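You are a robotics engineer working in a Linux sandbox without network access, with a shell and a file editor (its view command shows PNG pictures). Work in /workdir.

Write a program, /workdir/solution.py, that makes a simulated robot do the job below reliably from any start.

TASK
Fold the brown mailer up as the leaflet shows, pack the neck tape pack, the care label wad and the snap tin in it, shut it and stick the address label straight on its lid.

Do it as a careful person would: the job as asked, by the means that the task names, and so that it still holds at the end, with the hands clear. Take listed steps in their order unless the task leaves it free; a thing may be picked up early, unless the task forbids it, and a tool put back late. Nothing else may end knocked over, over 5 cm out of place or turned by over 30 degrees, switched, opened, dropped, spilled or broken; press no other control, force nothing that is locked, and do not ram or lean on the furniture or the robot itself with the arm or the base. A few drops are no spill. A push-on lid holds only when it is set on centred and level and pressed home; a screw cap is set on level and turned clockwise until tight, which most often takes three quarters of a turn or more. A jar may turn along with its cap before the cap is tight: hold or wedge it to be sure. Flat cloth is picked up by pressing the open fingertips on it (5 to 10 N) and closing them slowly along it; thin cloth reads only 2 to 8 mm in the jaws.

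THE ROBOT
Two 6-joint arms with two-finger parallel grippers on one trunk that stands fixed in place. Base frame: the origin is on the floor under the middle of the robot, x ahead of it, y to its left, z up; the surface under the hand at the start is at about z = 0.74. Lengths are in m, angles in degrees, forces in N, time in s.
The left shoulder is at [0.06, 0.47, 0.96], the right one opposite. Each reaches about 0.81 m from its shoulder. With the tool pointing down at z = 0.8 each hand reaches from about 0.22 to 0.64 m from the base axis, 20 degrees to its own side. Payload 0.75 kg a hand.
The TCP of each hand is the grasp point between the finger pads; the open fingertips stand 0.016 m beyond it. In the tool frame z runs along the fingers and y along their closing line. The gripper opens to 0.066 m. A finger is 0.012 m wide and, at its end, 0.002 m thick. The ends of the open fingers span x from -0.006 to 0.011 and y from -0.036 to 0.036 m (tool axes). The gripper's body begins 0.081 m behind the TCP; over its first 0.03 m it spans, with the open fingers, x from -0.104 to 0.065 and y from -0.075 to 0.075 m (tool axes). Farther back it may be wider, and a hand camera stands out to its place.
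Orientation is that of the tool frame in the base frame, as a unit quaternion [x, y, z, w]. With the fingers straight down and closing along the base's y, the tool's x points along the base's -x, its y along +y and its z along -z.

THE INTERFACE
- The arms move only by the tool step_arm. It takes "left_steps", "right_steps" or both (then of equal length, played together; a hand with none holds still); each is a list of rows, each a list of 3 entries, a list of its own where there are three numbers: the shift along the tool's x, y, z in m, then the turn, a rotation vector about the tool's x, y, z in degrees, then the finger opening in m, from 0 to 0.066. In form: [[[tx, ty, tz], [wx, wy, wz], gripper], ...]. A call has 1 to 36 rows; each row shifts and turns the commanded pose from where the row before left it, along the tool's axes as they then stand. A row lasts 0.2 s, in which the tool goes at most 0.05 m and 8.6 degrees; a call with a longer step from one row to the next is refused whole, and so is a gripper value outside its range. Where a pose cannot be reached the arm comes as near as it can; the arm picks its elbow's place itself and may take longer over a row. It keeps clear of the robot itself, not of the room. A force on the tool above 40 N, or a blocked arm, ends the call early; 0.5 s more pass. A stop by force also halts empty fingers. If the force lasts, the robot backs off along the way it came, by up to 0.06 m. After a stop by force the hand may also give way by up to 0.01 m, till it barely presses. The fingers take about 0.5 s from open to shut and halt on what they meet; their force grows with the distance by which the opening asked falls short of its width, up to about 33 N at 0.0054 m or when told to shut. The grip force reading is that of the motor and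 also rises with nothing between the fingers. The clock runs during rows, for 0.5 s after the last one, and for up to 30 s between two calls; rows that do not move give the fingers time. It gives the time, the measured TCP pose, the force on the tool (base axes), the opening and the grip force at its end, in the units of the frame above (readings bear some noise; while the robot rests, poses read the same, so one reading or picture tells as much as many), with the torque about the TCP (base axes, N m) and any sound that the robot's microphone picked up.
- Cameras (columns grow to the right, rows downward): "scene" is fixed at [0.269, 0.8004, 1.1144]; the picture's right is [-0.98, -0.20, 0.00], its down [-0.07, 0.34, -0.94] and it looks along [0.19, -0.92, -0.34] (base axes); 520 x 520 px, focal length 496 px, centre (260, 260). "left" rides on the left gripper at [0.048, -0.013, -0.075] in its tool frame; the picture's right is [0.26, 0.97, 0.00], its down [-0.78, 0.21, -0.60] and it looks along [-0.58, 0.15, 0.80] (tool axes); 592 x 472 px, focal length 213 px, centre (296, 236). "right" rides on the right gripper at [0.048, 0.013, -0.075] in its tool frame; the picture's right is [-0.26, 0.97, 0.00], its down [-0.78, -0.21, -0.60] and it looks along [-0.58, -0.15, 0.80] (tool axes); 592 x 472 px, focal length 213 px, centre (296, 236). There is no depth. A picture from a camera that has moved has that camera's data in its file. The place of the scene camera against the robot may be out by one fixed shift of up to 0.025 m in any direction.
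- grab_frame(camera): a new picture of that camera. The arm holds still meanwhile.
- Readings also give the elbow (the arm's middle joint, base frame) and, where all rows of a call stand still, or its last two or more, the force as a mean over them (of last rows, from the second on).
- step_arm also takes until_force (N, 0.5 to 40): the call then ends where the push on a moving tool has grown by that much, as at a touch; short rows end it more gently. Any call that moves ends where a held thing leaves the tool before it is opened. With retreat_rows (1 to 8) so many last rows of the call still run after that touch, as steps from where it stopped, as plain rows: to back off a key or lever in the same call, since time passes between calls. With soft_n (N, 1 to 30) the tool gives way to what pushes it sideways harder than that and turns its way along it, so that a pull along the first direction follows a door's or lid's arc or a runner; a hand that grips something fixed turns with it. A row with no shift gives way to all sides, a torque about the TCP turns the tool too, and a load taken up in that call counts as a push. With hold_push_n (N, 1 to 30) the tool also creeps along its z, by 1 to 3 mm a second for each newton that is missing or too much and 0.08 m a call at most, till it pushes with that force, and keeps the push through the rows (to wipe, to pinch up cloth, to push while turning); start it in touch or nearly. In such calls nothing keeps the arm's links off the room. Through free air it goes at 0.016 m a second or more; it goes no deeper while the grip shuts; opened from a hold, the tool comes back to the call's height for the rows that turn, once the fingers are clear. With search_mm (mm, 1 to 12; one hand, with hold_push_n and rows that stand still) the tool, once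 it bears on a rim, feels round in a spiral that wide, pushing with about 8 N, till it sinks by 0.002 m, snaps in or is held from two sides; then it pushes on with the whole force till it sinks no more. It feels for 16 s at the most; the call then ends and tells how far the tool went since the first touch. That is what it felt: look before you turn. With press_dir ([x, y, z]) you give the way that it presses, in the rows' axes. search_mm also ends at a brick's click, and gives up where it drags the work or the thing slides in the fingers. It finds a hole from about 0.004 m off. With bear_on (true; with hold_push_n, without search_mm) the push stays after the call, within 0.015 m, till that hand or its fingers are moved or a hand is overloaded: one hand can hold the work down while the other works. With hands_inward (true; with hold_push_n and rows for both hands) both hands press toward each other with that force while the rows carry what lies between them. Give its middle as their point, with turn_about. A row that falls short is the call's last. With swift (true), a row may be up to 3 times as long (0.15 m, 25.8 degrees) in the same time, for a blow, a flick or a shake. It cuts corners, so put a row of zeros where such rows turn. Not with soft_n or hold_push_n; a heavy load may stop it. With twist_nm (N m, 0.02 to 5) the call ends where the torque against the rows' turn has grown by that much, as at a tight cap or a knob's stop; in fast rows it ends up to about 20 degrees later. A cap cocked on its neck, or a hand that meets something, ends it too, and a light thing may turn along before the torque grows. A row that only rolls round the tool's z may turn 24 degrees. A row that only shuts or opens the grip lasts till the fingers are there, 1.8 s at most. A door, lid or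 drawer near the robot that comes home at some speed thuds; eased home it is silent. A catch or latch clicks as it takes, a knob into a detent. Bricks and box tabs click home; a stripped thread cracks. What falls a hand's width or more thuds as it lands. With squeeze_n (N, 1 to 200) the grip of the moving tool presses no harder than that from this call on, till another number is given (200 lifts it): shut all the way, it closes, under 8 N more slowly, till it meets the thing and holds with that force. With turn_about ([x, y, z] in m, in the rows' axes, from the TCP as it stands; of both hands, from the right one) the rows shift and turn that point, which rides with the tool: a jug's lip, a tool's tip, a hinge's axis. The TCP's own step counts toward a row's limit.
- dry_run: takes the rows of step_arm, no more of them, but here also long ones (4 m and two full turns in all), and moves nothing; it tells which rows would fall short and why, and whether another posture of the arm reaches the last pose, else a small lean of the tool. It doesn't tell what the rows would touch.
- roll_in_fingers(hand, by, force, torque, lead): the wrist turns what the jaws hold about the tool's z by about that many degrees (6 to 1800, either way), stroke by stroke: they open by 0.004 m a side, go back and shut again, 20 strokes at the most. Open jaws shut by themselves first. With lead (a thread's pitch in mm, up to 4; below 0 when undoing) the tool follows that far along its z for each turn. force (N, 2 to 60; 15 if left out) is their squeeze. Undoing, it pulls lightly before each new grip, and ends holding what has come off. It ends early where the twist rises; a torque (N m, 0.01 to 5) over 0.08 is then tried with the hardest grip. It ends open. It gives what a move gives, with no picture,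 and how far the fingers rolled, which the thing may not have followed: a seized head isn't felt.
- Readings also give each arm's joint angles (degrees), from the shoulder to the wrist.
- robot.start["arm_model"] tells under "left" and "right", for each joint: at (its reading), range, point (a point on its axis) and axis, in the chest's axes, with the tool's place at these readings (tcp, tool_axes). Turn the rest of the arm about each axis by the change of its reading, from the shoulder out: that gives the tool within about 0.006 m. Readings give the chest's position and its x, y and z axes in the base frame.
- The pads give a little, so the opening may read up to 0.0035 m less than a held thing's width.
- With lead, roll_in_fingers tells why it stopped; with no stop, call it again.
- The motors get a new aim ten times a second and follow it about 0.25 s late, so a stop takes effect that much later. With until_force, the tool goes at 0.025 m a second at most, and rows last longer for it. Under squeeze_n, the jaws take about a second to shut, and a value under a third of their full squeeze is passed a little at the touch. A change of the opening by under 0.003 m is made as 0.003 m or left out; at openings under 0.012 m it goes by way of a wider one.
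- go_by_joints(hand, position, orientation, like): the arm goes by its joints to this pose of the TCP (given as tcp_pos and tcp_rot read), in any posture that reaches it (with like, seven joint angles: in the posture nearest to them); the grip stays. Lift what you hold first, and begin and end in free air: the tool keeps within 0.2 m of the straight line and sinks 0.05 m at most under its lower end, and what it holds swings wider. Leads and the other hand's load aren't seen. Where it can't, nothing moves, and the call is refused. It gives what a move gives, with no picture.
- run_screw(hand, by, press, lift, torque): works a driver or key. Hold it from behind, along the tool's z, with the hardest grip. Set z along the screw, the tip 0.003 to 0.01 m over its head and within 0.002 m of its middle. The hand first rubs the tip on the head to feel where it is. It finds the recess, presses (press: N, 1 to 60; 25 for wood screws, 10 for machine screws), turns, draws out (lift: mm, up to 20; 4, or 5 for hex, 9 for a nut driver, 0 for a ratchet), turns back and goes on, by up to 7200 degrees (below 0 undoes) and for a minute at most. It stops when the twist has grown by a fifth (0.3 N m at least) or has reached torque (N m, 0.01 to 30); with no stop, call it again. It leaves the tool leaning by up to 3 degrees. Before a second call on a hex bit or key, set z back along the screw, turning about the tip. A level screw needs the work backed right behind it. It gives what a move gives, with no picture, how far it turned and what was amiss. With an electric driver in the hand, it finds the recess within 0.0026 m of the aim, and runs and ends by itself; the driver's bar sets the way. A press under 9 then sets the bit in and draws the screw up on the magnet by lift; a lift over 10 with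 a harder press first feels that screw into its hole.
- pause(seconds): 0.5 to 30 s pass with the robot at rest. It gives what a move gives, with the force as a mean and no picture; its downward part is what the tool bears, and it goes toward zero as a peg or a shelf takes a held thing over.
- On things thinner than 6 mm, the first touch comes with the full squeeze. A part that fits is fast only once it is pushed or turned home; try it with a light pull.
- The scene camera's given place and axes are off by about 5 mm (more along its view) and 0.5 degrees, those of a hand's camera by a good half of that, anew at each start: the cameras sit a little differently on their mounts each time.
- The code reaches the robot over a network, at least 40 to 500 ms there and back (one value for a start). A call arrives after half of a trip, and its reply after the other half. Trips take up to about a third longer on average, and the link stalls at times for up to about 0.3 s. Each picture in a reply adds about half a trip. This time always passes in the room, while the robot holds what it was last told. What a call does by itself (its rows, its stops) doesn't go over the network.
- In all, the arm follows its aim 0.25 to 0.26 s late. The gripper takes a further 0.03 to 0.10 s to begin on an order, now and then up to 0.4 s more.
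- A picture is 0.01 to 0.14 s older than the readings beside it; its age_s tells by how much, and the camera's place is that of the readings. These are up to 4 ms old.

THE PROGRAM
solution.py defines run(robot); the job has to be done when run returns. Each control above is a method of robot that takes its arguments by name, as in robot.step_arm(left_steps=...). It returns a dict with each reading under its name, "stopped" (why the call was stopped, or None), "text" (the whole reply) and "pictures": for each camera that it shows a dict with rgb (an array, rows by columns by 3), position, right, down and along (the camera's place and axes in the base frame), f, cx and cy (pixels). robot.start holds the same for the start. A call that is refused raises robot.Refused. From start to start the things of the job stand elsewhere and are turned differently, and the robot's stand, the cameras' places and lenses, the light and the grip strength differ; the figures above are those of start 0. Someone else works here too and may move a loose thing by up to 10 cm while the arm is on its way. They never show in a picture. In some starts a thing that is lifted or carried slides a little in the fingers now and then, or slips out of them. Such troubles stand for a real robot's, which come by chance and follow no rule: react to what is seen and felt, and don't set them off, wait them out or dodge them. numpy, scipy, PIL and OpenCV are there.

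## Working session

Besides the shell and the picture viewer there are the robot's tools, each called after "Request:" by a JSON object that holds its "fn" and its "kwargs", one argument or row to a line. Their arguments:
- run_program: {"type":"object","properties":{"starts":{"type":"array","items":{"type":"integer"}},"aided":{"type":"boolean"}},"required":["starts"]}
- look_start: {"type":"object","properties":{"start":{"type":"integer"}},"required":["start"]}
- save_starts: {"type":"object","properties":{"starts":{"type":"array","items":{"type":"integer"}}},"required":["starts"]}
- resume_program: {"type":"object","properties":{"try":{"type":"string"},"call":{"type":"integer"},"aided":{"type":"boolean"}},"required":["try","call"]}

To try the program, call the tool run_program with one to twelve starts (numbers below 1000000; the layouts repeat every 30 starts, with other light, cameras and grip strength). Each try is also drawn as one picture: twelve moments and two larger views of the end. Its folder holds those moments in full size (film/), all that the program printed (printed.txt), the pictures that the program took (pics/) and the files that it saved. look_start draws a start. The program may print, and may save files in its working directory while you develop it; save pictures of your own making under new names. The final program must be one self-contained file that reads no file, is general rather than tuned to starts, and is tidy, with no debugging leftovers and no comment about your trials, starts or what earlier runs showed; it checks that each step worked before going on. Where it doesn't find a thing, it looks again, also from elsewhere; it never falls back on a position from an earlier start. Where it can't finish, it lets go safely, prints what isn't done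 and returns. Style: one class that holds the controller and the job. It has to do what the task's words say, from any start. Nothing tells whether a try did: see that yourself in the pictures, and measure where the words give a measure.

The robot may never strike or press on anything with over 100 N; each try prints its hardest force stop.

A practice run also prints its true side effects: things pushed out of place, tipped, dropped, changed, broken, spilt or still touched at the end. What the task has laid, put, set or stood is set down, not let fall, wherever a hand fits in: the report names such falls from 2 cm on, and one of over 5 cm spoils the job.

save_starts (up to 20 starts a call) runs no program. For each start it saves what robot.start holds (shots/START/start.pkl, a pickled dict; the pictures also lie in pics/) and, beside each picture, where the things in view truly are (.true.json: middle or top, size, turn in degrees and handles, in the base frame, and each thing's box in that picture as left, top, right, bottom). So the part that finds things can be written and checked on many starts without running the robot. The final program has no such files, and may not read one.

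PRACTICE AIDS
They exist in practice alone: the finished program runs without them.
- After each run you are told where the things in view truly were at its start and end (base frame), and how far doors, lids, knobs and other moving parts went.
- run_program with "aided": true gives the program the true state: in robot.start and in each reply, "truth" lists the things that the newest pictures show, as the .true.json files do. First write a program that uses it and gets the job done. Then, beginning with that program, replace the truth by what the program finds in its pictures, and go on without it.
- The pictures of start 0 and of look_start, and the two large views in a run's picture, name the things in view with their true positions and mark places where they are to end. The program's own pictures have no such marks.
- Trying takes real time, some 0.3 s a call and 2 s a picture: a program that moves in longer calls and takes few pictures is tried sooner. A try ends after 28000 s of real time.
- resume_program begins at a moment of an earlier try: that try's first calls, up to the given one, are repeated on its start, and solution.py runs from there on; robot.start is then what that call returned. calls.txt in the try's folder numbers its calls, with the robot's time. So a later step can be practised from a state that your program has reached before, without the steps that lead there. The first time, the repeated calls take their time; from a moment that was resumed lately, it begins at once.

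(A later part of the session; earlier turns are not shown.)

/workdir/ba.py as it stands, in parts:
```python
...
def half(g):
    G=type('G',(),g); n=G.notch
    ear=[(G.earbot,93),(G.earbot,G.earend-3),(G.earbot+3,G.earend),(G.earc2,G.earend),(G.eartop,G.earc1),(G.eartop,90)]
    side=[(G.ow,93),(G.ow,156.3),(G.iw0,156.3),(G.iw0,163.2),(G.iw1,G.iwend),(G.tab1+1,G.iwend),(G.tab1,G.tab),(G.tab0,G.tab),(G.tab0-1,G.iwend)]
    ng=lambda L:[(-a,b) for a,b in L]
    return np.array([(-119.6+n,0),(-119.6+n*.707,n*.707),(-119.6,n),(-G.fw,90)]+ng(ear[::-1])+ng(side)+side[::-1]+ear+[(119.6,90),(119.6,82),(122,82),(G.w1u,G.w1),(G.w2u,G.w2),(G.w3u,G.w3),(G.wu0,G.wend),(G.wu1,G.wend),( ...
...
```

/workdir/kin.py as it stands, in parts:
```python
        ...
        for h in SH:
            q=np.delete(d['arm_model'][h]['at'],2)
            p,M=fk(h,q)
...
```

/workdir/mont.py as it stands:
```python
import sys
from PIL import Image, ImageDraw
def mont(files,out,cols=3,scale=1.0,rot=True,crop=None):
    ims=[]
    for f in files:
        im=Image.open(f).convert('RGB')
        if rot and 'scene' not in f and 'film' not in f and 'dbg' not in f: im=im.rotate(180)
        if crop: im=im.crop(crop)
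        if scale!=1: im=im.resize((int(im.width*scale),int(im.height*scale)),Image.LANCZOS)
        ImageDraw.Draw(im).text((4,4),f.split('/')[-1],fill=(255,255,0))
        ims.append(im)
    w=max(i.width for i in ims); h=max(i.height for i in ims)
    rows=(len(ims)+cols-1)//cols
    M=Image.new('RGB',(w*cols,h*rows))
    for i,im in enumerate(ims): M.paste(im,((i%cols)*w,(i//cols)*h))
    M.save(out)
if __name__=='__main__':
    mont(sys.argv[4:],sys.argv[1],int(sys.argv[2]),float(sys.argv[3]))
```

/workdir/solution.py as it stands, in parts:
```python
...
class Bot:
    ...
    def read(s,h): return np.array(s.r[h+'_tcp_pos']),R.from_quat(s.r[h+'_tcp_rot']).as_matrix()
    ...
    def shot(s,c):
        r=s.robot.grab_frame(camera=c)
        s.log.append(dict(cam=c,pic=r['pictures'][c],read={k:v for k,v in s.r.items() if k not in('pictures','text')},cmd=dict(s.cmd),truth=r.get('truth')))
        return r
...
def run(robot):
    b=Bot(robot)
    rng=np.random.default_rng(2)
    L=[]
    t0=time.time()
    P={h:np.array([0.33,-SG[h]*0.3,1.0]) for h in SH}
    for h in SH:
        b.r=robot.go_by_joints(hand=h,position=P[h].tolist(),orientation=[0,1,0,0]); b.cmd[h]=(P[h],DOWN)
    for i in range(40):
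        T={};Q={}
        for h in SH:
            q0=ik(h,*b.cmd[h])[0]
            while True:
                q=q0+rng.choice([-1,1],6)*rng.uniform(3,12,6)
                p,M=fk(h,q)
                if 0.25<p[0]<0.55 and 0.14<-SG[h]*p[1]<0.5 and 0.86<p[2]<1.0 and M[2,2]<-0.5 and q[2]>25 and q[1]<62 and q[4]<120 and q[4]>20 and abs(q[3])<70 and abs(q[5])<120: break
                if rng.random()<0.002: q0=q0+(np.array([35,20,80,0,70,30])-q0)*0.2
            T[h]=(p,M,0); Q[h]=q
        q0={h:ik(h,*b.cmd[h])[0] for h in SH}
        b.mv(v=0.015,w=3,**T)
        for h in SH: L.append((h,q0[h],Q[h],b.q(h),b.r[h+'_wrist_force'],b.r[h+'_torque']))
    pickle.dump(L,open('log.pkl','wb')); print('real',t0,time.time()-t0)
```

```bash
mkdir -p /workdir/src; cd /workdir/src; cat > a_head.py <<'E'
"""Folds a roll-end mailer, packs it, shuts it and labels it.

Lengths are in metres and angles in degrees. The box frame has its origin under
the middle of the mailer's floor, u toward the lid, v to the left and w up.
"""
from collections import namedtuple

import cv2
import numpy as np
from scipy.ndimage import map_coordinates
from scipy.spatial.transform import Rotation

HANDS = ("left", "right")
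SIDE = {"left": 1, "right": -1}
OTHER = {"left": "right", "right": "left"}
UP = np.array([0.0, 0.0, 1.0])
DOWN = np.diag([-1.0, 1.0, -1.0])
TABLE = 0.74
OPEN = 0.066
ROW_TIME = 0.2

# The arm: links, joint ranges, stiffness (N m a degree) and where the fingertips end.
UPPER_ARM = np.array([0.06, 0.0, 0.3])
FOREARM = 0.3
HAND = 0.1997
TIP = 0.016
RANGES = np.array([[-173, 173], [-102, 68], [14, 176], [-173, 173], [-103, 124], [-173, 173]])
STIFFNESS = np.radians([90.0, 240.0, 200.0, 40.0, 60.0, 20.0])

# Spread of an arm's unknowns: joint zeros, joint give, joint play, camera shift and turn, foot shift and tilt.
ARM_SPREAD = np.array([1.0, 0.6, 0.6, 2.0, 2.0, 2.5] + [0.03, 0.08, 0.3, 0.3] + [0.1, 0.1]
                      + [0.0025] * 3 + [0.25] * 3 + [0.001] * 3 + [0.15] * 2)

CARD = 0.003
Aim = namedtuple("Aim", "p turn gap push", defaults=(None, (0.0, 0.0, 0.0)))
Panel = namedtuple("Panel", "parent hinge out outline")


def rot(vector):
    """Rotation matrix of a rotation vector in degrees."""
    return cv2.Rodrigues(np.radians(np.asarray(vector, float)))[0]


def rotvec(matrix):
    return Rotation.from_matrix(matrix).as_rotvec(degrees=True)


def rx(angle):
    return rot([angle, 0, 0])


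def ry(angle):
    return rot([0, angle, 0])


def rz(angle):
    return rot([0, 0, angle])


def unit(vector):
    vector = np.asarray(vector, float)
    return vector / (np.linalg.norm(vector, axis=-1, keepdims=True) + 1e-12)


def wrap(angle, period=360.0):
    return (angle + period / 2) % period - period / 2


def mailer_panels():
    """The blank as it lies flat: each panel's parent, hinge, way out from the hinge and outline (mm)."""
    def mirrored(half):
        return half + [(u, -v) for u, v in half[::-1]]

    panels = {
        "floor": (None, (0, 0), (1, 0), mirrored([(-56.6, 93.2), (56.6, 93.2)])),
        "front": ("floor", (-56.6, 0), (-1, 0),
                  mirrored([(-109.3, 0.1), (-112.3, 7.3), (-119.6, 10.3), (-119.6, 90), (-56.6, 90)])),
        "back": ("floor", (56.6, 0), (1, 0), mirrored([(56.6, 90), (119.6, 90)])),
        "lid": ("back", (119.6, 0), (1, 0), mirrored([(119.6, 82.3), (229, 82.3)])),
        "tuck": ("lid", (229, 0), (1, 0), mirrored([(229, 77.6), (268.7, 77.6), (281.4, 72.3), (286.7, 59.6)])),
    }
    ear = [(59.7, 90), (59.7, 139.7), (62.7, 142.7), (101.8, 142.7), (116.8, 115.9), (116.8, 90)]
    inner = [(53.9, 163.2), (51, 224.7), (39, 224.7), (38, 227.5), (20, 227.5), (19, 224.7)]
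    wing = [(122, 81.6), (126.5, 98.3), (136, 111.6), (149, 122.8), (166, 136.3), (204.2, 136.3), (223.1, 83),
            (223.1, 81.6)]
    sided = {
        "front ear": ("front", 90, [(-u, v) for u, v in ear]),
        "back ear": ("back", 90, ear),
        "outer": ("floor", 93.2, [(-58.1, 93.2), (-58.1, 156.3), (58.1, 156.3), (58.1, 93.2)]),
        "top": ("outer", 156.3, [(-53.9, 156.3), (-53.9, 163.2), (53.9, 163.2), (53.9, 156.3)]),
        "inner": ("top", 163.2, inner + [(-u, v) for u, v in inner[::-1]]),
        "wing": ("lid", 81.6, wing),
    }
    for hand, side in SIDE.items():
        for name, (parent, hinge, outline) in sided.items():
            parent = f"{hand} {parent}" if parent in sided else parent
            panels[f"{hand} {name}"] = (parent, (0, side * hinge), (0, side), [(u, side * v) for u, v in outline])
    return {name: Panel(parent, np.array([*hinge, 500 * CARD]) / 1000, np.array([*out, 0.0]), np.array(outline) / 1000)
            for name, (parent, hinge, out, outline) in panels.items()}


PANELS = mailer_panels()
SLOTS = [np.array([(17.5, 84.6), (41.5, 84.6), (41.5, 89.3), (17.5, 89.3)]) * (su, sv) / 1000
         for su in (1, -1) for sv in (1, -1)]


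class Setback(Exception):
    """A step did not work and could not be mended."""


E
cat > b_arm.py <<'E'
class MailerJob:
    def __init__(self, robot):
        self.robot = robot
        self.reading = robot.start
        self.shoulder = {h: np.array(robot.start["arm_model"][h]["point"][1]) + robot.start["chest position"]
                         for h in HANDS}
        self.errors = {h: np.zeros(len(ARM_SPREAD)) for h in HANDS}
        self.mount, self.command, self.aim, self.planned = {}, {}, {}, {}
        self.slack = {h: np.zeros(6) for h in HANDS}
        self.trim = {h: np.zeros((2, 6)) for h in HANDS}
        for h in HANDS:
            p, turn = self.read_pose(h)
            picture = robot.start["pictures"][h]
            self.mount[h] = (turn.T @ (picture["position"] - p), turn.T @ self.given_axes(picture))
            self.take_over(h, OPEN)
        self.box = np.zeros(3)
        self.angles = dict.fromkeys(PANELS, 0.0)
        self.scene_pose = None
        self.prepare_model()

    # ---------------------------------------------------------------- kinematics

    def chain(self, hand, q):
        """Joint axes, points on them, and the TCP's place and axes for these joint angles."""
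        s, shoulder = -SIDE[hand], self.shoulder[hand]
        waist = rz(s * q[0])
        upper = waist @ ry(q[1])
        fore = upper @ ry(q[2])
        elbow = shoulder + upper @ UPPER_ARM
        wrist = elbow + fore[:, 2] * FOREARM
        pitch = fore @ rz(s * q[3]) @ ry(q[4])
        turn = pitch @ rz(s * q[5])
        axes = np.array([s * UP, upper[:, 1], upper[:, 1], s * fore[:, 2], pitch[:, 1], s * turn[:, 2]])
        return axes, np.array([shoulder, shoulder, elbow, wrist, wrist, wrist]), wrist + turn[:, 2] * HAND, turn

    def solve(self, hand, p, turn, near=None):
        """Joint angles that put the TCP there, or None where it is too far."""
        s = -SIDE[hand]
        wrist = p - turn[:, 2] * HAND - self.shoulder[hand]
        upper, offset = np.linalg.norm(UPPER_ARM), np.arctan2(UPPER_ARM[0], UPPER_ARM[2])
        cosine = (wrist @ wrist - upper ** 2 - FOREARM ** 2) / (2 * upper * FOREARM)
        if abs(cosine) > 1:
            return None
        bend = np.arccos(cosine)
        lean = np.arctan2(np.hypot(*wrist[:2]), wrist[2]) - np.arctan2(FOREARM * np.sin(bend), upper + FOREARM * cosine)
        waist, q1, q2 = np.degrees([np.arctan2(wrist[1], wrist[0]), lean - offset, bend + offset])
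        m = (rz(waist) @ ry(q1 + q2)).T @ turn
        a, b, c = np.degrees([np.arctan2(m[1, 2], m[0, 2]), np.arccos(np.clip(m[2, 2], -1, 1)),
                              np.arctan2(m[2, 1], -m[2, 0])])
        ways = [np.array([s * waist, q1, q2, s * a, b, s * c]),
                np.array([s * waist, q1, q2, wrap(s * a + 180), -b, wrap(s * c + 180)])]
        return ways[0] if near is None else min(ways, key=lambda q: abs(wrap(q - near)).sum())

    def load(self, hand, q):
        """The torque that the arm's own weight puts on each joint."""
        axes, points, _, turn = self.chain(hand, q)
        masses = ((1, 0.8, 0.25 * points[1] + 0.75 * points[2]), (2, 0.75, (points[2] + points[3]) / 2),
                  (4, 0.75, points[3] + 0.085 * turn[:, 2]))
        torque = np.zeros(6)
        for last, mass, middle in masses:
            arm = middle - points
            torque[:last + 1] += (9.8 * mass * (arm[:, 0] * axes[:, 1] - arm[:, 1] * axes[:, 0]))[:last + 1]
        return torque

    def joint_errors(self, hand, q, errors):
        torque = self.load(hand, q)
        shift = errors[:6].copy()
        shift[1:5] += errors[6:10] * torque[1:5]
        shift[3:5] += errors[10:12] * np.tanh(torque[3:5] / 0.05)
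        return shift

    def true_pose(self, hand, q, errors=None):
        """Where the TCP truly is at these joint readings."""
        errors = self.errors[hand] if errors is None else errors
        p, turn = self.chain(hand, q + self.joint_errors(hand, q, errors))[2:]
        tilt = rot([*errors[21:23], 0])
        return self.shoulder[hand] + errors[18:21] + tilt @ (p - self.shoulder[hand]), tilt @ turn

    def joints_for(self, hand, tip, turn, near=None):
        """The joint readings at which the fingertips truly stand there, or None out of reach."""
        errors = self.errors[hand]
        back = rot([*errors[21:23], 0]).T
        p = self.shoulder[hand] + back @ (tip - TIP * turn[:, 2] - self.shoulder[hand] - errors[18:21])
        q = self.solve(hand, p, back @ turn, near)
        if q is None:
            return None
        q = q - self.joint_errors(hand, q, errors)
        return q if np.all((q > RANGES[:, 0]) & (q < RANGES[:, 1])) else None

    def read_pose(self, hand):
        turn = Rotation.from_quat(self.reading[f"{hand}_tcp_rot"]).as_matrix()
        return np.array(self.reading[f"{hand}_tcp_pos"]), turn

    def joints(self, hand):
        coarse = np.delete(self.reading[f"{hand}_joint angles"], 2)
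        fine = self.solve(hand, *self.read_pose(hand), coarse)
        return coarse if fine is None or abs(fine - coarse).max() > 1 else (fine + coarse) / 2

    def tip(self, hand):
        """The true place of the fingertips and the tool's axes."""
        p, turn = self.true_pose(hand, self.joints(hand))
        return p + TIP * turn[:, 2], turn

    # ---------------------------------------------------------------- motion

    def take_over(self, hand, gap):
        """Carries on from the measured pose, which is what the robot commands after a stop."""
        self.command[hand] = self.read_pose(hand)
        self.aim[hand] = Aim(*self.tip(hand), gap)
        self.planned[hand] = self.joints(hand)

    def jump(self, hand, tip, turn):
        """Goes by the joints to a pose in free air, which also pins down the commanded pose."""
        q = self.joints_for(hand, tip, turn)
        p, axes = self.chain(hand, q)[2:]
        self.reading = self.robot.go_by_joints(hand=hand, position=p.tolist(), like=np.insert(q, 2, 0).tolist(),
                                               orientation=Rotation.from_matrix(axes).as_quat().tolist())
        self.take_over(hand, self.aim[hand].gap)
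        if not self.reading["stopped"]:
            self.command[hand] = (p, axes)

    def lead(self, hand, q, slack):
        """How far the command has to lead each joint against its friction and sag."""
        torque = self.load(hand, q)
        friction = np.array([0.19, 0.5 + 0.08 * abs(torque[1]), 0.45, 0.18, 0.27, 0.17])
        sag = np.array([0, 0.2, 0.17, 0, 0.1, 0]) + np.array([0, 0.17, 0, 0.8, 0.55, 0]) * torque
        share = (slack + 1) / 2
        return slack * friction - sag + (1 - share) * self.trim[hand][0] + share * self.trim[hand][1]

    def rows_to(self, hand, aims):
        """Rows of step_arm that take the hand through these aims, one row each."""
        poses, q, slack = [], self.planned[hand], self.slack[hand]
        for aim in aims:
            before, q = q, self.joints_for(hand, aim.p, aim.turn, q)
            if q is None or abs(q - before).max() > 60:
                raise Setback(f"the {hand} hand cannot reach {np.round(aim.p, 3)}")
            axes, points = self.chain(hand, q)[:2]
            press = np.cross(axes, aim.p - points) @ np.asarray(aim.push) / STIFFNESS
            slack = np.clip(slack + (q - before) / 0.08, -1, 1)
            if np.any(aim.push):
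                slack[1] = np.clip(slack[1] + press[1] / 0.05, -1, 1)
            poses.append((*self.chain(hand, q + self.lead(hand, q, slack) + press)[2:], aim.gap))
        rows, (p, turn) = [], self.command[hand]
        for goal, axes, gap in poses:
            shift, spin = turn.T @ (goal - p), rotvec(turn.T @ axes)
            scale = max(1.0, np.linalg.norm(shift) / 0.049, np.linalg.norm(spin) / 8.5)
            rows.append([(shift / scale).tolist(), (spin / scale).tolist(), float(gap)])
            p, turn = p + turn @ shift / scale, turn @ rot(spin / scale)
        return rows, (p, turn), q, slack

    def move(self, paths, speed=0.12, spin=35.0, wait=0, free=True, **options):
        """Takes the hands through their aims together, in straight lines. Returns False after a stop by force."""
        paths = {h: [path] if isinstance(path, Aim) else list(path) for h, path in paths.items()}
        steps, last = {h: [] for h in paths}, {h: self.aim[h] for h in paths}
        for i in range(max(map(len, paths.values()))):
            goals = {h: path[min(i, len(path) - 1)] for h, path in paths.items()}
            turns = {h: rotvec(last[h].turn.T @ goals[h].turn) for h in paths}
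            count = max(max(np.linalg.norm(goals[h].p - last[h].p) / speed, np.linalg.norm(turns[h]) / spin)
                        for h in paths)
            count = max(1, int(np.ceil(count / ROW_TIME - 1e-6)))
            for h, goal in goals.items():
                a, gap = last[h], last[h].gap if goal.gap is None else goal.gap
                steps[h] += [Aim(a.p + (goal.p - a.p) * t, a.turn @ rot(turns[h] * t), gap,
                                 np.add(a.push, np.subtract(goal.push, a.push) * t))
                             for t in np.arange(1, count + 1) / count]
                last[h] = steps[h][-1]
        for h in paths:
            steps[h] += [last[h]] * wait
            self.rows_to(h, steps[h][::2] + steps[h][-1:])
        for first in range(0, max(map(len, steps.values())), 36):
            plans = {h: self.rows_to(h, steps[h][first:first + 36]) for h in paths}
            self.reading = self.robot.step_arm(**{f"{h}_steps": plan[0] for h, plan in plans.items()}, **options)
            for h, (rows, self.command[h], self.planned[h], self.slack[h]) in plans.items():
                self.aim[h] = steps[h][first + len(rows) - 1]
            if self.reading["stopped"]:
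                self.after_stop(paths)
                return False
        if free:
            for h in paths:
                self.learn_friction(h, 0.4)
        return True

    def after_stop(self, hands):
        for h in hands:
            self.take_over(h, self.aim[h].gap)

    def learn_friction(self, hand, gain):
        miss = self.planned[hand] - self.joints(hand)
        for row, way in enumerate((-1, 1)):
            driven = self.slack[hand] * way > 0.99
            self.trim[hand][row] = np.clip(self.trim[hand][row] + gain * miss * driven, -1.0, 1.0)

    def settle(self, *hands, within=0.0012, tries=3):
        """Nudges the joints until the fingertips stand at their aims."""
        for _ in range(tries):
            off = [h for h in hands if np.linalg.norm(self.tip(h)[0] - self.aim[h].p) > within]
            if not off:
                return
            for h in off:
                self.learn_friction(h, 0.5)
                self.planned[h] = self.joints(h)
            self.move({h: self.aim[h] for h in off}, wait=1)

    def grip(self, hand, gap, wait=2, **options):
        """Works the fingers alone and returns the opening that they reach."""
        self.aim[hand] = self.aim[hand]._replace(gap=gap)
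        self.reading = self.robot.step_arm(**{f"{hand}_steps": [[[0, 0, 0], [0, 0, 0], gap]] * wait}, **options)
        if self.reading["stopped"]:
            self.after_stop([hand])
        return self.reading[f"{hand}_finger_gap"]

E
cat > c_see.py <<'E'
    # ---------------------------------------------------------------- the mailer's shape

    def prepare_model(self):
        """Sample points along all panel edges, and a map of which panel covers each place of the blank."""
        self.cover = np.zeros((1000, 1000), np.uint8)
        points, normals, owners = [], [], []
        outlines = [(i, panel.outline, 1) for i, panel in enumerate(PANELS.values())] + [(0, s, -1) for s in SLOTS]
        for index, outline, way in outlines:
            corners = np.round((outline[:, ::-1] * 2000 + (500, 300)) * 16).astype(np.int32)
            cv2.fillPoly(self.cover, [corners], index + 1 if way > 0 else 0, shift=4)
            way *= np.sign(cv2.contourArea(outline.astype(np.float32), True))
            for a, b in zip(outline, np.roll(outline, -1, 0)):
                length = np.linalg.norm(b - a)
                if length > 0.006:
                    along = (b - a) / length
                    for x in np.linspace(0.002, length - 0.002, int(length / 0.003)):
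                        points.append([*(a + along * x), CARD / 2])
                        normals.append([way * along[1], -way * along[0], 0])
                        owners.append(index)
        self.edge = (np.array(points), np.array(normals), np.array(owners))

    @staticmethod
    def folded(angles, box=None):
        """For each panel the rotation and shift that take the flat blank's points to the box frame (or the room)."""
        frames = {}
        for name, panel in PANELS.items():
            if panel.parent is None:
                frames[name] = (np.eye(3), np.zeros(3)) if box is None else (rz(box[2]), np.array([*box[:2], TABLE]))
                continue
            turn, shift = frames[panel.parent]
            fold = rot(np.array([panel.out[1], -panel.out[0], 0]) * angles.get(name, 0.0))
            frames[name] = (turn @ fold, shift + turn @ (panel.hinge - fold @ panel.hinge))
        return frames

    def depth_of_card(self, frames, eye, rays):
        """How far along each ray the nearest panel lies (inf where there is none), and which it is."""
        nearest, which = np.full(len(rays), np.inf), np.full(len(rays), -1)
        for index, (turn, shift) in enumerate(frames.values()):
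            start, way = turn.T @ (eye - shift), rays @ turn
            for height in (0.0, CARD):
                reach = (height - start[2]) / np.where(abs(way[:, 2]) < 1e-6, 1e-6, way[:, 2])
                cell = np.clip((start[:2] + way[:, :2] * reach[:, None]) * 2000 + (300.5, 500.5), 0, 999).astype(int)
                hit = (self.cover[cell[:, 0], cell[:, 1]] == index + 1) & (reach > 0) & (reach < nearest)
                nearest[hit], which[hit] = reach[hit], index
        return nearest, which

    def to_room(self, point):
        return np.array([*self.box[:2], TABLE]) + rz(self.box[2]) @ np.asarray(point, float)

    def to_box(self, point):
        return (point - np.array([*self.box[:2], TABLE])) @ rz(self.box[2])

    # ---------------------------------------------------------------- pictures

    @staticmethod
    def given_axes(picture):
        return Rotation.from_matrix(np.stack([picture[k] for k in ("right", "down", "along")], 1)).as_matrix()

    def camera_pose(self, view, errors=None):
        hand = view["camera"]
        if hand == "scene":
            return self.scene_pose or (view["position"], self.given_axes(view))
        errors = self.errors[hand] if errors is None else errors
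        p, turn = self.true_pose(hand, view["q"], errors)
        place, axes = self.mount[hand]
        return p + turn @ (place + errors[12:15]), turn @ rot(errors[15:18]) @ axes

    def look(self, camera):
        """A new picture with the camera's true pose and the layers that the fits need."""
        view = dict(self.robot.grab_frame(camera=camera)["pictures"][camera], camera=camera)
        if camera in HANDS:
            place, axes = self.mount[camera]
            turn = self.given_axes(view) @ axes.T
            q = self.solve(camera, view["position"] - turn @ place, turn, self.joints(camera))
            view["q"] = self.joints(camera) if q is None else q
        view["pose"] = self.camera_pose(view)
        return self.with_layers(view)

    @staticmethod
    def with_layers(view):
        rgb = cv2.GaussianBlur(view["rgb"].astype(np.float32), (0, 0), 0.7)
        dark = cv2.morphologyEx((rgb.max(-1) < 60).astype(np.uint8), cv2.MORPH_OPEN, np.ones((7, 7), np.uint8))
        view.update(blue=rgb[..., 2], brown=(rgb[..., 0] - rgb[..., 2]) / (rgb.sum(-1) + 30),
                    dark=cv2.dilate(dark, np.ones((7, 7), np.uint8)))
        return view

    @staticmethod
    def project(view, points, pose=None):
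        """Pixels (column, row) and depth of points in the room."""
        eye, axes = pose or view["pose"]
        local = (points - eye) @ axes
        pixels = view["f"] * local[..., :2] / np.maximum(local[..., 2:], 1e-3) + (view["cx"] - 0.5, view["cy"] - 0.5)
        return pixels, local[..., 2]

    @staticmethod
    def rays(view, pixels, pose=None):
        flat = (np.asarray(pixels, float) - (view["cx"] - 0.5, view["cy"] - 0.5)) / view["f"]
        return unit(np.concatenate([flat, np.ones_like(flat[..., :1])], -1) @ (pose or view["pose"])[1].T)

    @staticmethod
    def sample(layer, pixels, order=1):
        return map_coordinates(layer, [pixels[..., 1], pixels[..., 0]], order=order, mode="nearest")

    def in_sight(self, view, pixels, depth, margin=3):
        rows, columns = view["dark"].shape
        return (depth > 0.02) & np.all((pixels > margin) & (pixels < (columns - margin - 1, rows - margin - 1)), -1)

    def place_points(self, frames, points, owners):
        turns, shifts = (np.array(part) for part in zip(*frames.values()))
        return np.einsum("nij,nj->ni", turns[owners], points) + shifts[owners]

    def match_outline(self, view, frames, radius, pose=None):
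        """Finds the card's outline against its background within so many pixels of where the model has it."""
        pose = pose or view["pose"]
        points, normals, owners = self.edge

        def seen(flat):
            return self.project(view, self.place_points(frames, flat, owners), pose)

        pixels, depth = seen(points)
        across = unit(seen(points + np.cross(normals, UP) * 1e-4)[0] - pixels)[:, ::-1] * (-1, 1)
        across *= np.sign(((seen(points + normals * 1e-4)[0] - pixels) * across).sum(1))[:, None]
        points = points + np.sign(((seen(points + UP * 1e-4)[0] - pixels) * across).sum(1))[:, None] * UP * CARD / 2
        pixels, depth = seen(points)
        keep = self.in_sight(view, pixels, depth)
        for gap in (1.2, 3.0):
            beside = self.rays(view, pixels + across * gap, pose)
            keep &= np.isinf(self.depth_of_card(frames, pose[0], beside)[0])
        points, owners, pixels, across = points[keep], owners[keep], pixels[keep], across[keep]
        steps = np.arange(-radius - 3, radius + 3.01, 0.5)
        line = pixels[:, None] + across[:, None] * steps[:, None]
        blue, brown, dark = self.sample(view["blue"], line), self.sample(view["brown"], line), self.sample(view["dark"], line, 0)
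        slope, steps = blue[:, 7:-5] - blue[:, 5:-7], steps[6:-6]
        fading = np.maximum(brown[:, :-12] - brown[:, 12:], brown[:, 2:-10] - brown[:, 8:-4])
        score = slope * (fading > 0.04) * (dark[:, 6:-6] == 0) * (1 - 0.3 * abs(steps) / radius)
        each, best = np.arange(len(score)), score.argmax(1)
        found = (score[each, best] > 4) & (best > 0) & (best < len(steps) - 1)
        best = np.clip(best, 1, len(steps) - 2)
        a, b, c = (slope[each, best + k] for k in (-1, 0, 1))
        offset = steps[best] + 0.5 * np.clip(0.5 * (a - c) / np.minimum(a - 2 * b + c, -1e-6), -1, 1)
        return points[found], owners[found], (pixels + across * offset[:, None])[found], across[found]

    @staticmethod
    def adjust(misfit, x, spread, noise=None, rounds=3, prior=None):
        """Gauss-Newton with a prior; with a noise level the misfits are weighed robustly. Gives x and its information."""
        prior = np.zeros(len(x)) if prior is None else prior
        for _ in range(rounds):
            r = misfit(x)
            slopes = np.stack([(misfit(x + step) - r) / 0.01 for step in np.diag(spread * 0.01)], 1)
            weight = np.ones(len(r)) if noise is None else 1 / (1 + (r / noise) ** 2) / (2 * noise) ** 2
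            information = slopes.T @ (slopes * weight[:, None]) + np.eye(len(x))
            x = x - spread * np.linalg.solve(information, slopes.T @ (weight * r) + (x - prior) / spread)
        return x, information / np.outer(spread, spread)

    def fit_camera(self, view, spread, radii=(16, 12, 8, 5, 3, 2)):
        """The camera's pose as the mailer's outline tells it, with its information, or None."""
        frames, (eye, axes) = self.folded(self.angles, self.box), view["pose"]
        x = np.zeros(6)
        for radius in radii:
            points, owners, pixels, across = self.match_outline(view, frames, radius, (eye + x[:3], rot(x[3:]) @ axes))
            if len(points) < 60:
                return None
            placed = self.place_points(frames, points, owners)

            def misfit(y):
                return ((self.project(view, placed, (eye + y[:3], rot(y[3:]) @ axes))[0] - pixels) * across).sum(1)

            x, information = self.adjust(misfit, x, np.repeat(spread, 3), radius / 4, 4)
        if np.median(abs(misfit(x))) > 0.45:
            return None
        return eye + x[:3], rot(x[3:]) @ axes, information

    def fit_mailer(self, views, names=(), shift=0.004, give=10.0, radii=(10, 6, 3, 2)):
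        """Refines the mailer's place and the named folds from its outline. Returns how well each is known."""
        start = np.r_[self.box, [self.angles[n] for n in names]]
        spread = np.r_[shift, shift, shift * 400, np.full(len(names), give)]
        x = start.copy()

        def frames_at(y):
            return self.folded({**self.angles, **dict(zip(names, y[3:]))}, y[:3])

        for radius in radii:
            matches = [self.match_outline(view, frames_at(x), radius) for view in views]

            def misfit(y):
                frames = frames_at(y)
                return np.concatenate([((self.project(view, self.place_points(frames, points, owners))[0] - pixels)
                                        * across).sum(1) for view, (points, owners, pixels, across) in zip(views, matches)])

            x, information = self.adjust(misfit, x, spread, max(radius / 4, 0.7), prior=start)
        self.box = x[:3]
        self.angles.update(zip(names, x[3:]))
        return np.sqrt(np.diag(np.linalg.inv(information)))

    # ---------------------------------------------------------------- finding the blank and calibrating on it

    def top_view(self, view, layer, corner, size, cell, height):
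        """A layer of the picture as seen from above on a level plane, and where it is in sight."""
        x, y = np.meshgrid(corner[0] + cell * np.arange(size[0]), corner[1] + cell * np.arange(size[1]), indexing="ij")
        pixels, depth = self.project(view, np.stack([x, y, np.full_like(x, height)], -1))
        maps = np.clip(pixels, -10, 2000).astype(np.float32)
        return cv2.remap(layer, maps, None, cv2.INTER_LINEAR), self.in_sight(view, pixels, depth)

    def find_blank(self, views):
        """Rough place of the flat blank: where its shape covers the most brown and the least of the table."""
        corner, cell, evidence = np.array([-0.2, -0.8]), 0.004, np.zeros((320, 400), np.float32)
        for view in views:
            brown, seen = self.top_view(view, view["brown"], corner, evidence.shape, cell, TABLE + CARD)
            seen &= self.top_view(view, view["dark"], corner, evidence.shape, cell, TABLE + CARD)[0] == 0
            if seen[80:220, 100:300].sum() > 500:
                low, high = np.percentile(brown[80:220, 100:300][seen[80:220, 100:300]], (15, 97))
                evidence += seen * np.clip((brown - (low + high) / 2) / max(high - low, 0.05) * 4, -1, 1)
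        best = (-np.inf,)
        for yaw in range(-180, 180, 3):
            shape = np.zeros((161, 161), np.float32)
            for panel in PANELS.values():
                cv2.fillPoly(shape, [np.round((panel.outline @ rz(yaw)[:2, :2].T / cell + 80)[:, ::-1]).astype(np.int32)], 1)
            shape = 2 * shape - cv2.dilate(shape, np.ones((9, 9), np.uint8))
            _, score, _, (column, row) = cv2.minMaxLoc(cv2.matchTemplate(evidence, shape, cv2.TM_CCORR))
            best = max(best, (score / (shape > 0).sum(), *(corner + cell * (np.array([row, column]) + 80)), yaw))
        self.box = np.array(best[1:])
        return best[0] > 0.6

    def sight_on_blank(self, view, spread):
        """Notes with the picture where the camera stood against the blank."""
        fit = self.fit_camera(view, spread)
        if fit is None:
            return False
        back = np.kron(np.eye(2), rz(-self.box[2]))
        doubt = back @ np.linalg.inv(fit[2]) @ back.T + np.diag([0.0003] * 3 + [0.06] * 3) ** 2
        view["sighting"] = (self.to_box(fit[0]), rz(-self.box[2]) @ fit[1], np.linalg.inv(np.linalg.cholesky(doubt)))
        return True

    def calibrate(self, views):
        """Solves for both arms' errors and the blank's place from the sightings. Returns each one's misfit."""
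        n = len(ARM_SPREAD)
        known = {}

        def misfit(x):
            parts = []
            for index, view in enumerate(views):
                errors = x[:n] if view["camera"] == "left" else x[n:2 * n]
                key = (index, errors.tobytes())
                if key not in known:
                    known[key] = self.camera_pose(view, errors)
                eye, axes = known[key]
                place, turn, weight = view["sighting"]
                back = rz(-x[-1])
                skew = np.degrees(cv2.Rodrigues(back @ axes @ turn.T)[0].ravel())
                parts.append(weight @ np.r_[back @ (eye - (*x[-3:-1], TABLE)) - place, skew])
            return np.concatenate(parts)

        x = np.r_[self.errors["left"], self.errors["right"], self.box]
        spread = np.r_[ARM_SPREAD, ARM_SPREAD, 0.05, 0.05, 10]
        x = self.adjust(misfit, x, spread, rounds=2, prior=np.r_[np.zeros(2 * n), self.box])[0]
        self.errors, self.box = {"left": x[:n], "right": x[n:2 * n]}, x[-3:]
        for h in HANDS:
            p, turn = self.true_pose(h, self.planned[h])
            self.aim[h] = self.aim[h]._replace(p=p + TIP * turn[:, 2], turn=turn)
        return np.linalg.norm(misfit(x).reshape(-1, 6), axis=1)

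E
cat > d_job.py <<'E'
    # ---------------------------------------------------------------- the job

    def facing(self, hand, heading, lean=0.0, roll=0.0):
        """Tool axes: fingers down and leant toward the heading, the camera on the side they lean away from."""
        return rz(heading) @ ry(-lean) @ DOWN @ rz(roll)

    def rest_aim(self, hand):
        return Aim(np.array([0.33, SIDE[hand] * 0.36, 0.98]), self.facing(hand, -SIDE[hand] * 40))

    def survey(self):
        """Finds the blank, and uses its known shape to learn where the hands and cameras truly are."""
        for h in sorted(HANDS, key=lambda h: -SIDE[h] * self.aim[h].p[1]):
            self.jump(h, np.array([0.33, SIDE[h] * 0.2, 1.0]), self.facing(h, -SIDE[h] * 25, -8))
        self.move({h: self.aim[h]._replace(gap=0.0) for h in HANDS}, wait=2)
        views = [self.look(h) for h in HANDS]
        if not self.find_blank(views):
            raise Setback("the mailer was not found")
        self.move({h: self.rest_aim(h) for h in HANDS}, speed=0.2)
        scene = self.look("scene")
        sightings = []
        for h in HANDS:
            s = SIDE[h]
            for u, v, w, heading, lean, roll in ((0.10, 0.05, 0.20, 30, 0, 0), (0.09, -0.02, 0.11, 50, 25, 0),
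                                                 (0.04, 0.04, 0.07, 60, 12, 70), (0.02, 0.10, 0.10, 60, -5, 20),
                                                 (0.0, 0.06, 0.08, 60, 10, -45), (0.08, 0.13, 0.06, 50, 15, 80),
                                                 (-0.03, 0.10, 0.13, 70, 20, -20)):
                tip = self.to_room((u, s * v, w))
                for extra in (0, 8, 16, 24, 32):
                    turn = self.facing(h, -s * heading, lean + extra, s * -roll)
                    q = self.joints_for(h, tip, turn)
                    if q is not None and q[2] > 25 and q[1] < 62:
                        self.move({h: Aim(tip, turn)}, speed=0.18, spin=40, wait=1)
                        view = self.look(h)
                        if self.sight_on_blank(view, (0.01, 3.0)):
                            sightings.append(view)
                        break
            self.move({h: [Aim(self.aim[h].p * (1, 1, 0) + (0, 0, 0.93), self.aim[h].turn), self.rest_aim(h)]}, speed=0.2)
        misfits = self.calibrate(sightings)
        print(len(sightings), np.round(misfits, 1))
        self.sightings = sightings
        self.scene0 = scene

E
cat > ../dev.py <<'E'

import pickle as _pk, time as _time, os as _os
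np.set_printoptions(linewidth=220, suppress=True, precision=1)
class Spy:
    def __init__(s, robot):
        s.r=robot; s.start=robot.start; s.Refused=robot.Refused; s.n=0; s.truth={}; s.last=robot.start; s.note(robot.start); s.pics=0; s.job=None
    def note(s, r):
        for t in r.get('truth') or []: s.truth[t['name'].replace('brown mailer ','')]=dict(t,n=s.n)
    def __getattr__(s, name):
        f=getattr(s.r,name)
        def g(**k):
            r=f(**k); s.n+=1; s.note(r); s.last=r
            if r.get('stopped'): say('  STOP',s.n,name,r['stopped'][:110])
            for line in r['text'].split('\n'):
                if not line.startswith(('time_s','left_','right_','chest','left joints','right joints','taken','stopped')): say('  text',s.n,line[:160])
            return r
        return g
_out=open('out.txt','w')
def say(*a):
    import builtins; builtins.print(*a,file=_out,flush=True)
print=say
SHORT={'front wall':'F','back wall':'B','lid':'L','tuck flap':'T','left front ear':'lfe','left back ear':'lbe','right front ear':'rfe','right back ear':'rbe','left outer wall':'lo','left wall top':'lt','left inner wall':'li','right outer wall':'ro','right wall top':'rt','right inner wall':'ri','left lid wing':'lw','right lid wing':'rw'}
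LONG={'front wall':'front','back wall':'back','lid':'lid','tuck flap':'tuck','left outer wall':'left outer','left wall top':'left top','left inner wall':'left inner','right outer wall':'right outer','right wall top':'right top','right inner wall':'right inner','left lid wing':'left wing','right lid wing':'right wing'}
class Dev(MailerJob):
    def __init__(s, robot, state=None):
        s.spy=Spy(robot); s.k=0
        if state is None: super().__init__(s.spy)
        else:
            d=_pk.load(open(state,'rb')); s.__dict__.update(d['d']); s.spy.n=d['n']; s.spy.truth=d['truth']; s.robot=s.spy; s.prepare_model()
    def mark(s, name):
        d={k:v for k,v in s.__dict__.items() if k not in('robot','spy','cover','edge','k')}
        d['reading']={k:v for k,v in s.reading.items() if k!='pictures'}
        _pk.dump(dict(d=d,n=s.spy.n,truth=s.spy.truth),open(f'{name}.pkl','wb')); say('MARK',name,'call',s.spy.n,'t',s.reading['time_s'])
    def tell(s, tag=''):
        T=s.spy.truth; m=T.get('brown mailer'); o=''
        if m: o+=f"box {m['centre']} {m['yaw']+90:.0f} t{m['tilt']} "
        o+=' '.join(f"{SHORT[k]}={t['now']:.0f}"+('' if t['n']==s.spy.n else '?') for k,t in sorted(T.items(),key=lambda kv:list(SHORT).index(kv[0]) if kv[0] in SHORT else 0) if k in SHORT and abs(t['now'])>0.7)
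        say(f'[{s.spy.n}]',tag,o,'|',' '.join(f"{h[0]}{s.to_box(s.tip(h)[0])*1000}" for h in HANDS if s.tip(h)[0][2]<0.96))
    def snap(s, tag, *cams):
        vs=[]; n0=s.spy.n
        for c in cams or ('scene',):
            v=s.look(c); vs.append(v); s.k+=1
            im=v['rgb'] if c=='scene' else v['rgb'][::-1,::-1]
            im=np.ascontiguousarray(im[...,::-1]); cv2.putText(im,f'{s.k} {tag}',(6,18),0,0.6,(0,255,255),2); cv2.imwrite(f's{s.k:03d}.png',im)
        for t in s.spy.truth.values():
            if t['n']>n0: t['n']=s.spy.n
        s.tell(tag); return vs
    def true_angles(s):
        for k,t in s.spy.truth.items():
            if k in SHORT: s.angles[LONG.get(k,k)]=t['now']
    def B(s,u,v,w): return s.to_room(np.array([u,v,w])/1000)
E
cat > ../mk.sh <<'E'
#!/bin/bash
cd /workdir; cat src/a_head.py src/b_arm.py src/c_see.py src/d_job.py dev.py $1 > solution.py; python3 -c "import ast;ast.parse(open('solution.py').read())"
E
chmod +x ../mk.sh; cd ..; cat > e5.py <<'E'
def run(robot):
    j=Dev(robot); t=_time.time()
    j.survey(); say('box',j.box*[1000,1000,1],j.spy.truth['brown mailer'],_time.time()-t)
    for h in HANDS: say(h,np.round(j.errors[h]/ARM_SPREAD,1), np.round(j.trim[h],2).tolist())
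    j.mark('cal')
    # view the left gripper from the right camera
    L=[]
    j.move({'right':Aim(np.array([0.36,-0.14,1.0]),j.facing('right',90,55),OPEN)})
    for gap in (0,OPEN):
      for roll in (0,45,90,-90):
        j.move({'left':Aim(np.array([0.36,0.06,0.85]),j.facing('left',-90,0,roll),gap)},wait=2); j.settle('left')
        v=j.snap(f'roll {roll}','right')[0]; L.append((v,j.tip('left'),gap))
    _pk.dump(L,open('grip.pkl','wb'))
E
./mk.sh e5.py
```

```text
(no output)
```

Request:
{"fn": "run_program", "kwargs": {
  "starts": [5],
  "aided": true
}}

```text
start 5: the program crashed; ended at 60 s after 37 calls; force stops 0; side effects: none; picture: runs/009_start5/film.png
truly, at the start (base frame, m): brown mailer middle [0.35, 0.013, 0.741], turned -90.0 degrees; neck tape pack middle [0.432, 0.344, 0.756], turned 131.0 degrees; brown mailer inside top [0.354, 0.013, 0.743], turned -90.0 degrees; care label wad middle [0.531, 0.441, 0.757], turned 138.0 degrees; snap tin middle [0.48, 0.397, 0.757], turned 134.0 degrees; address label middle [0.355, -0.283, 0.816], turned -94.0 degrees; brown mailer front wall middle [0.263, 0.013, 0.741], turned to 0.0 degrees (shut 90.0, open 0.0); brown mailer right front ear middle [0.263, -0.102, 0.741], turned to -0.0 degrees (shut 90.0, open 0.0); trim board middle [0.481, 0.392, 0.744], turned 134.0 degrees; brown mailer right outer wall middle [0.35, -0.112, 0.741], turned to -0.0 degrees (shut 90.0, open 0.0); brown mailer left front ear middle [0.264, 0.128, 0.741], turned to -0.0 degrees (shut 90.0, open 0.0); brown mailer right wall top middle [0.35, -0.147, 0.741], turned to 0.0 degrees (shut 90.0, open 0.0); brown mailer back wall middle [0.439, 0.013, 0.741], turned to -0.0 degrees (shut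 90.0, open 0.0); brown mailer left outer wall middle [0.351, 0.138, 0.741], turned to -0.0 degrees (shut 90.0, open 0.0); brown mailer right back ear middle [0.437, -0.102, 0.741], turned to 0.0 degrees (shut 90.0, open 0.0); brown mailer right inner wall middle [0.35, -0.181, 0.741], turned to 0.0 degrees (shut 90.0, open 0.0)
truly, at the end (base frame, m): brown mailer middle [0.35, 0.013, 0.741], turned -90.0 degrees; neck tape pack middle [0.432, 0.344, 0.756], turned 131.0 degrees; brown mailer inside top [0.354, 0.013, 0.743], turned -90.0 degrees; care label wad middle [0.531, 0.441, 0.757], turned 138.0 degrees; snap tin middle [0.48, 0.397, 0.757], turned 134.0 degrees; address label middle [0.355, -0.283, 0.816], turned -94.0 degrees; label feeder middle [0.416, -0.287, 0.777], turned -94.0 degrees; pressing cloth middle [0.471, -0.458, 0.762], its own corners [[0.421, -0.541, 0.75], [0.525, -0.533, 0.748], [0.528, -0.384, 0.767], [0.392, -0.395, 0.796]], 35% lying open; trim board middle [0.481, 0.392, 0.744], turned 134.0 degrees; brown mailer left inner wall middle [0.351, 0.207, 0.741], turned to 0.0 degrees (shut 90.0, open 0.0); brown mailer right inner wall middle [0.35, -0.181, 0.741], turned to 0.0 degrees (shut 90.0, open 0.0); cloth dish middle [0.47, -0.47, 0.752], turned -90.0 degrees; brown mailer left wall top middle [0.351, 0.173, 0.741], turned to 0.0 degrees (shut 90.0, open 0.0); brown mailer right wall top middle [0.35, -0.147, 0.741], turned to 0.0 degrees (shut 90.0, open 0.0); brown mailer left outer wall middle [0.351, 0.138, 0.741], turned to -0.0 degrees (shut 90.0, open 0.0); brown mailer right outer wall middle [0.35, -0.112, 0.741], turned to -0.0 degrees (shut 90.0, open 0.0)
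truly, parts that move: brown mailer front wall turns from 90 (shut) to 0 (open) degrees: 0 at the start, 0 to 0 on the way, 0 at the end; brown mailer right front ear turns from 90 (shut) to 0 (open) degrees: -0 at the start, -0 to -0 on the way, -0 at the end; brown mailer right outer wall turns from 90 (shut) to 0 (open) degrees: -0 at the start, -0 to -0 on the way, -0 at the end; brown mailer left front ear turns from 90 (shut) to 0 (open) degrees: -0 at the start, -0 to -0 on the way, -0 at the end; brown mailer right wall top turns from 90 (shut) to 0 (open) degrees: 0 at the start, 0 to 0 on the way, 0 at the end; brown mailer back wall turns from 90 (shut) to 0 (open) degrees: -0 at the start, -0 to -0 on the way, -0 at the end; brown mailer left outer wall turns from 90 (shut) to 0 (open) degrees: -0 at the start, -0 to -0 on the way, -0 at the end; brown mailer right back ear turns from 90 (shut) to 0 (open) degrees: 0 at the start, 0 to 0 on the way, 0 at the end
Traceback (most recent call last):
  File "solution.py", line 680, in run
    j.mark('cal')
    ~~~~~~^^^^^^^
  File "solution.py", line 657, in mark
    _pk.dump(dict(d=d,n=s.spy.n,truth=s.spy.truth),open(f'{name}.pkl','wb')); say('MARK',name,'call',s.spy.n,'t',s.reading['time_s'])
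    ~~~~~~~~^^^^^^^^^^^^^^^^^^^^^^^^^^^^^^^^^^^^^^^^^^^^^^^^^^^^^^^^^^^^^^^^
_pickle.PicklingError: Can't pickle <class '<run_path>.Aim'>: import of module '<run_path>' failed
```

```bash
cd /workdir; cat > last.sh <<'E'
#!/bin/bash
cd /workdir; D=$(ls -d runs/*/ | sort | tail -1); echo $D; cat $D/out.txt | cut -c1-260
ls $D/s[0-9]*.png >/dev/null 2>&1 && python3 - "$D" "${1:-4}" "${2:-0.8}" <<'P'
import sys,glob
from mont import mont
mont(sorted(glob.glob(sys.argv[1]+'s[0-9]*.png')),'dbg/a.png',int(sys.argv[2]),float(sys.argv[3]),rot=False)
P
E
chmod +x last.sh; sed -i "s/        ImageDraw.Draw(im).text/        if rot: ImageDraw.Draw(im).text/" mont.py; ./last.sh
```

```text
runs/009_start5/
14 [0.9 0.9 1.2 1.  1.3 1.3 1.  0.8 1.1 1.4 0.7 1.1 0.9 0.8]
box [353.5  14.7  -0.1] {'name': 'brown mailer', 'centre': [0.35, 0.013, 0.741], 'size': [0.186, 0.113, 0.003], 'yaw': -90.0, 'tilt': 0, 'foot_top_z': [0.74, 0.743], 'n': 37} 45.086254835128784
left [ 0.2  0.  -0.2 -0.4 -0.3  0.9 -0.1  0.  -0.   0.1  0.   0.   0.  -0.8 -1.3  1.2 -0.2 -0.  -0.   0.4  0.2  0.2  0.1] [[-0.06, 0.09, -0.15, 0.08, 0.14, -0.27], [-0.18, 0.05, -0.03, 0.05, 0.05, -0.03]]
right [-0.4 -0.2 -0.6  0.9 -0.1 -1.2  0.2 -0.2  0.  -0.2  0.   0.2 -0.7  0.2  0.6  0.   0.1 -0.2  0.  -0.4 -0.3  0.5  0.3] [[-0.3, 0.04, 0.07, 0.07, 0.07, -0.43], [-0.21, -0.09, -0.21, 0.03, 0.1, -0.15]]
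```

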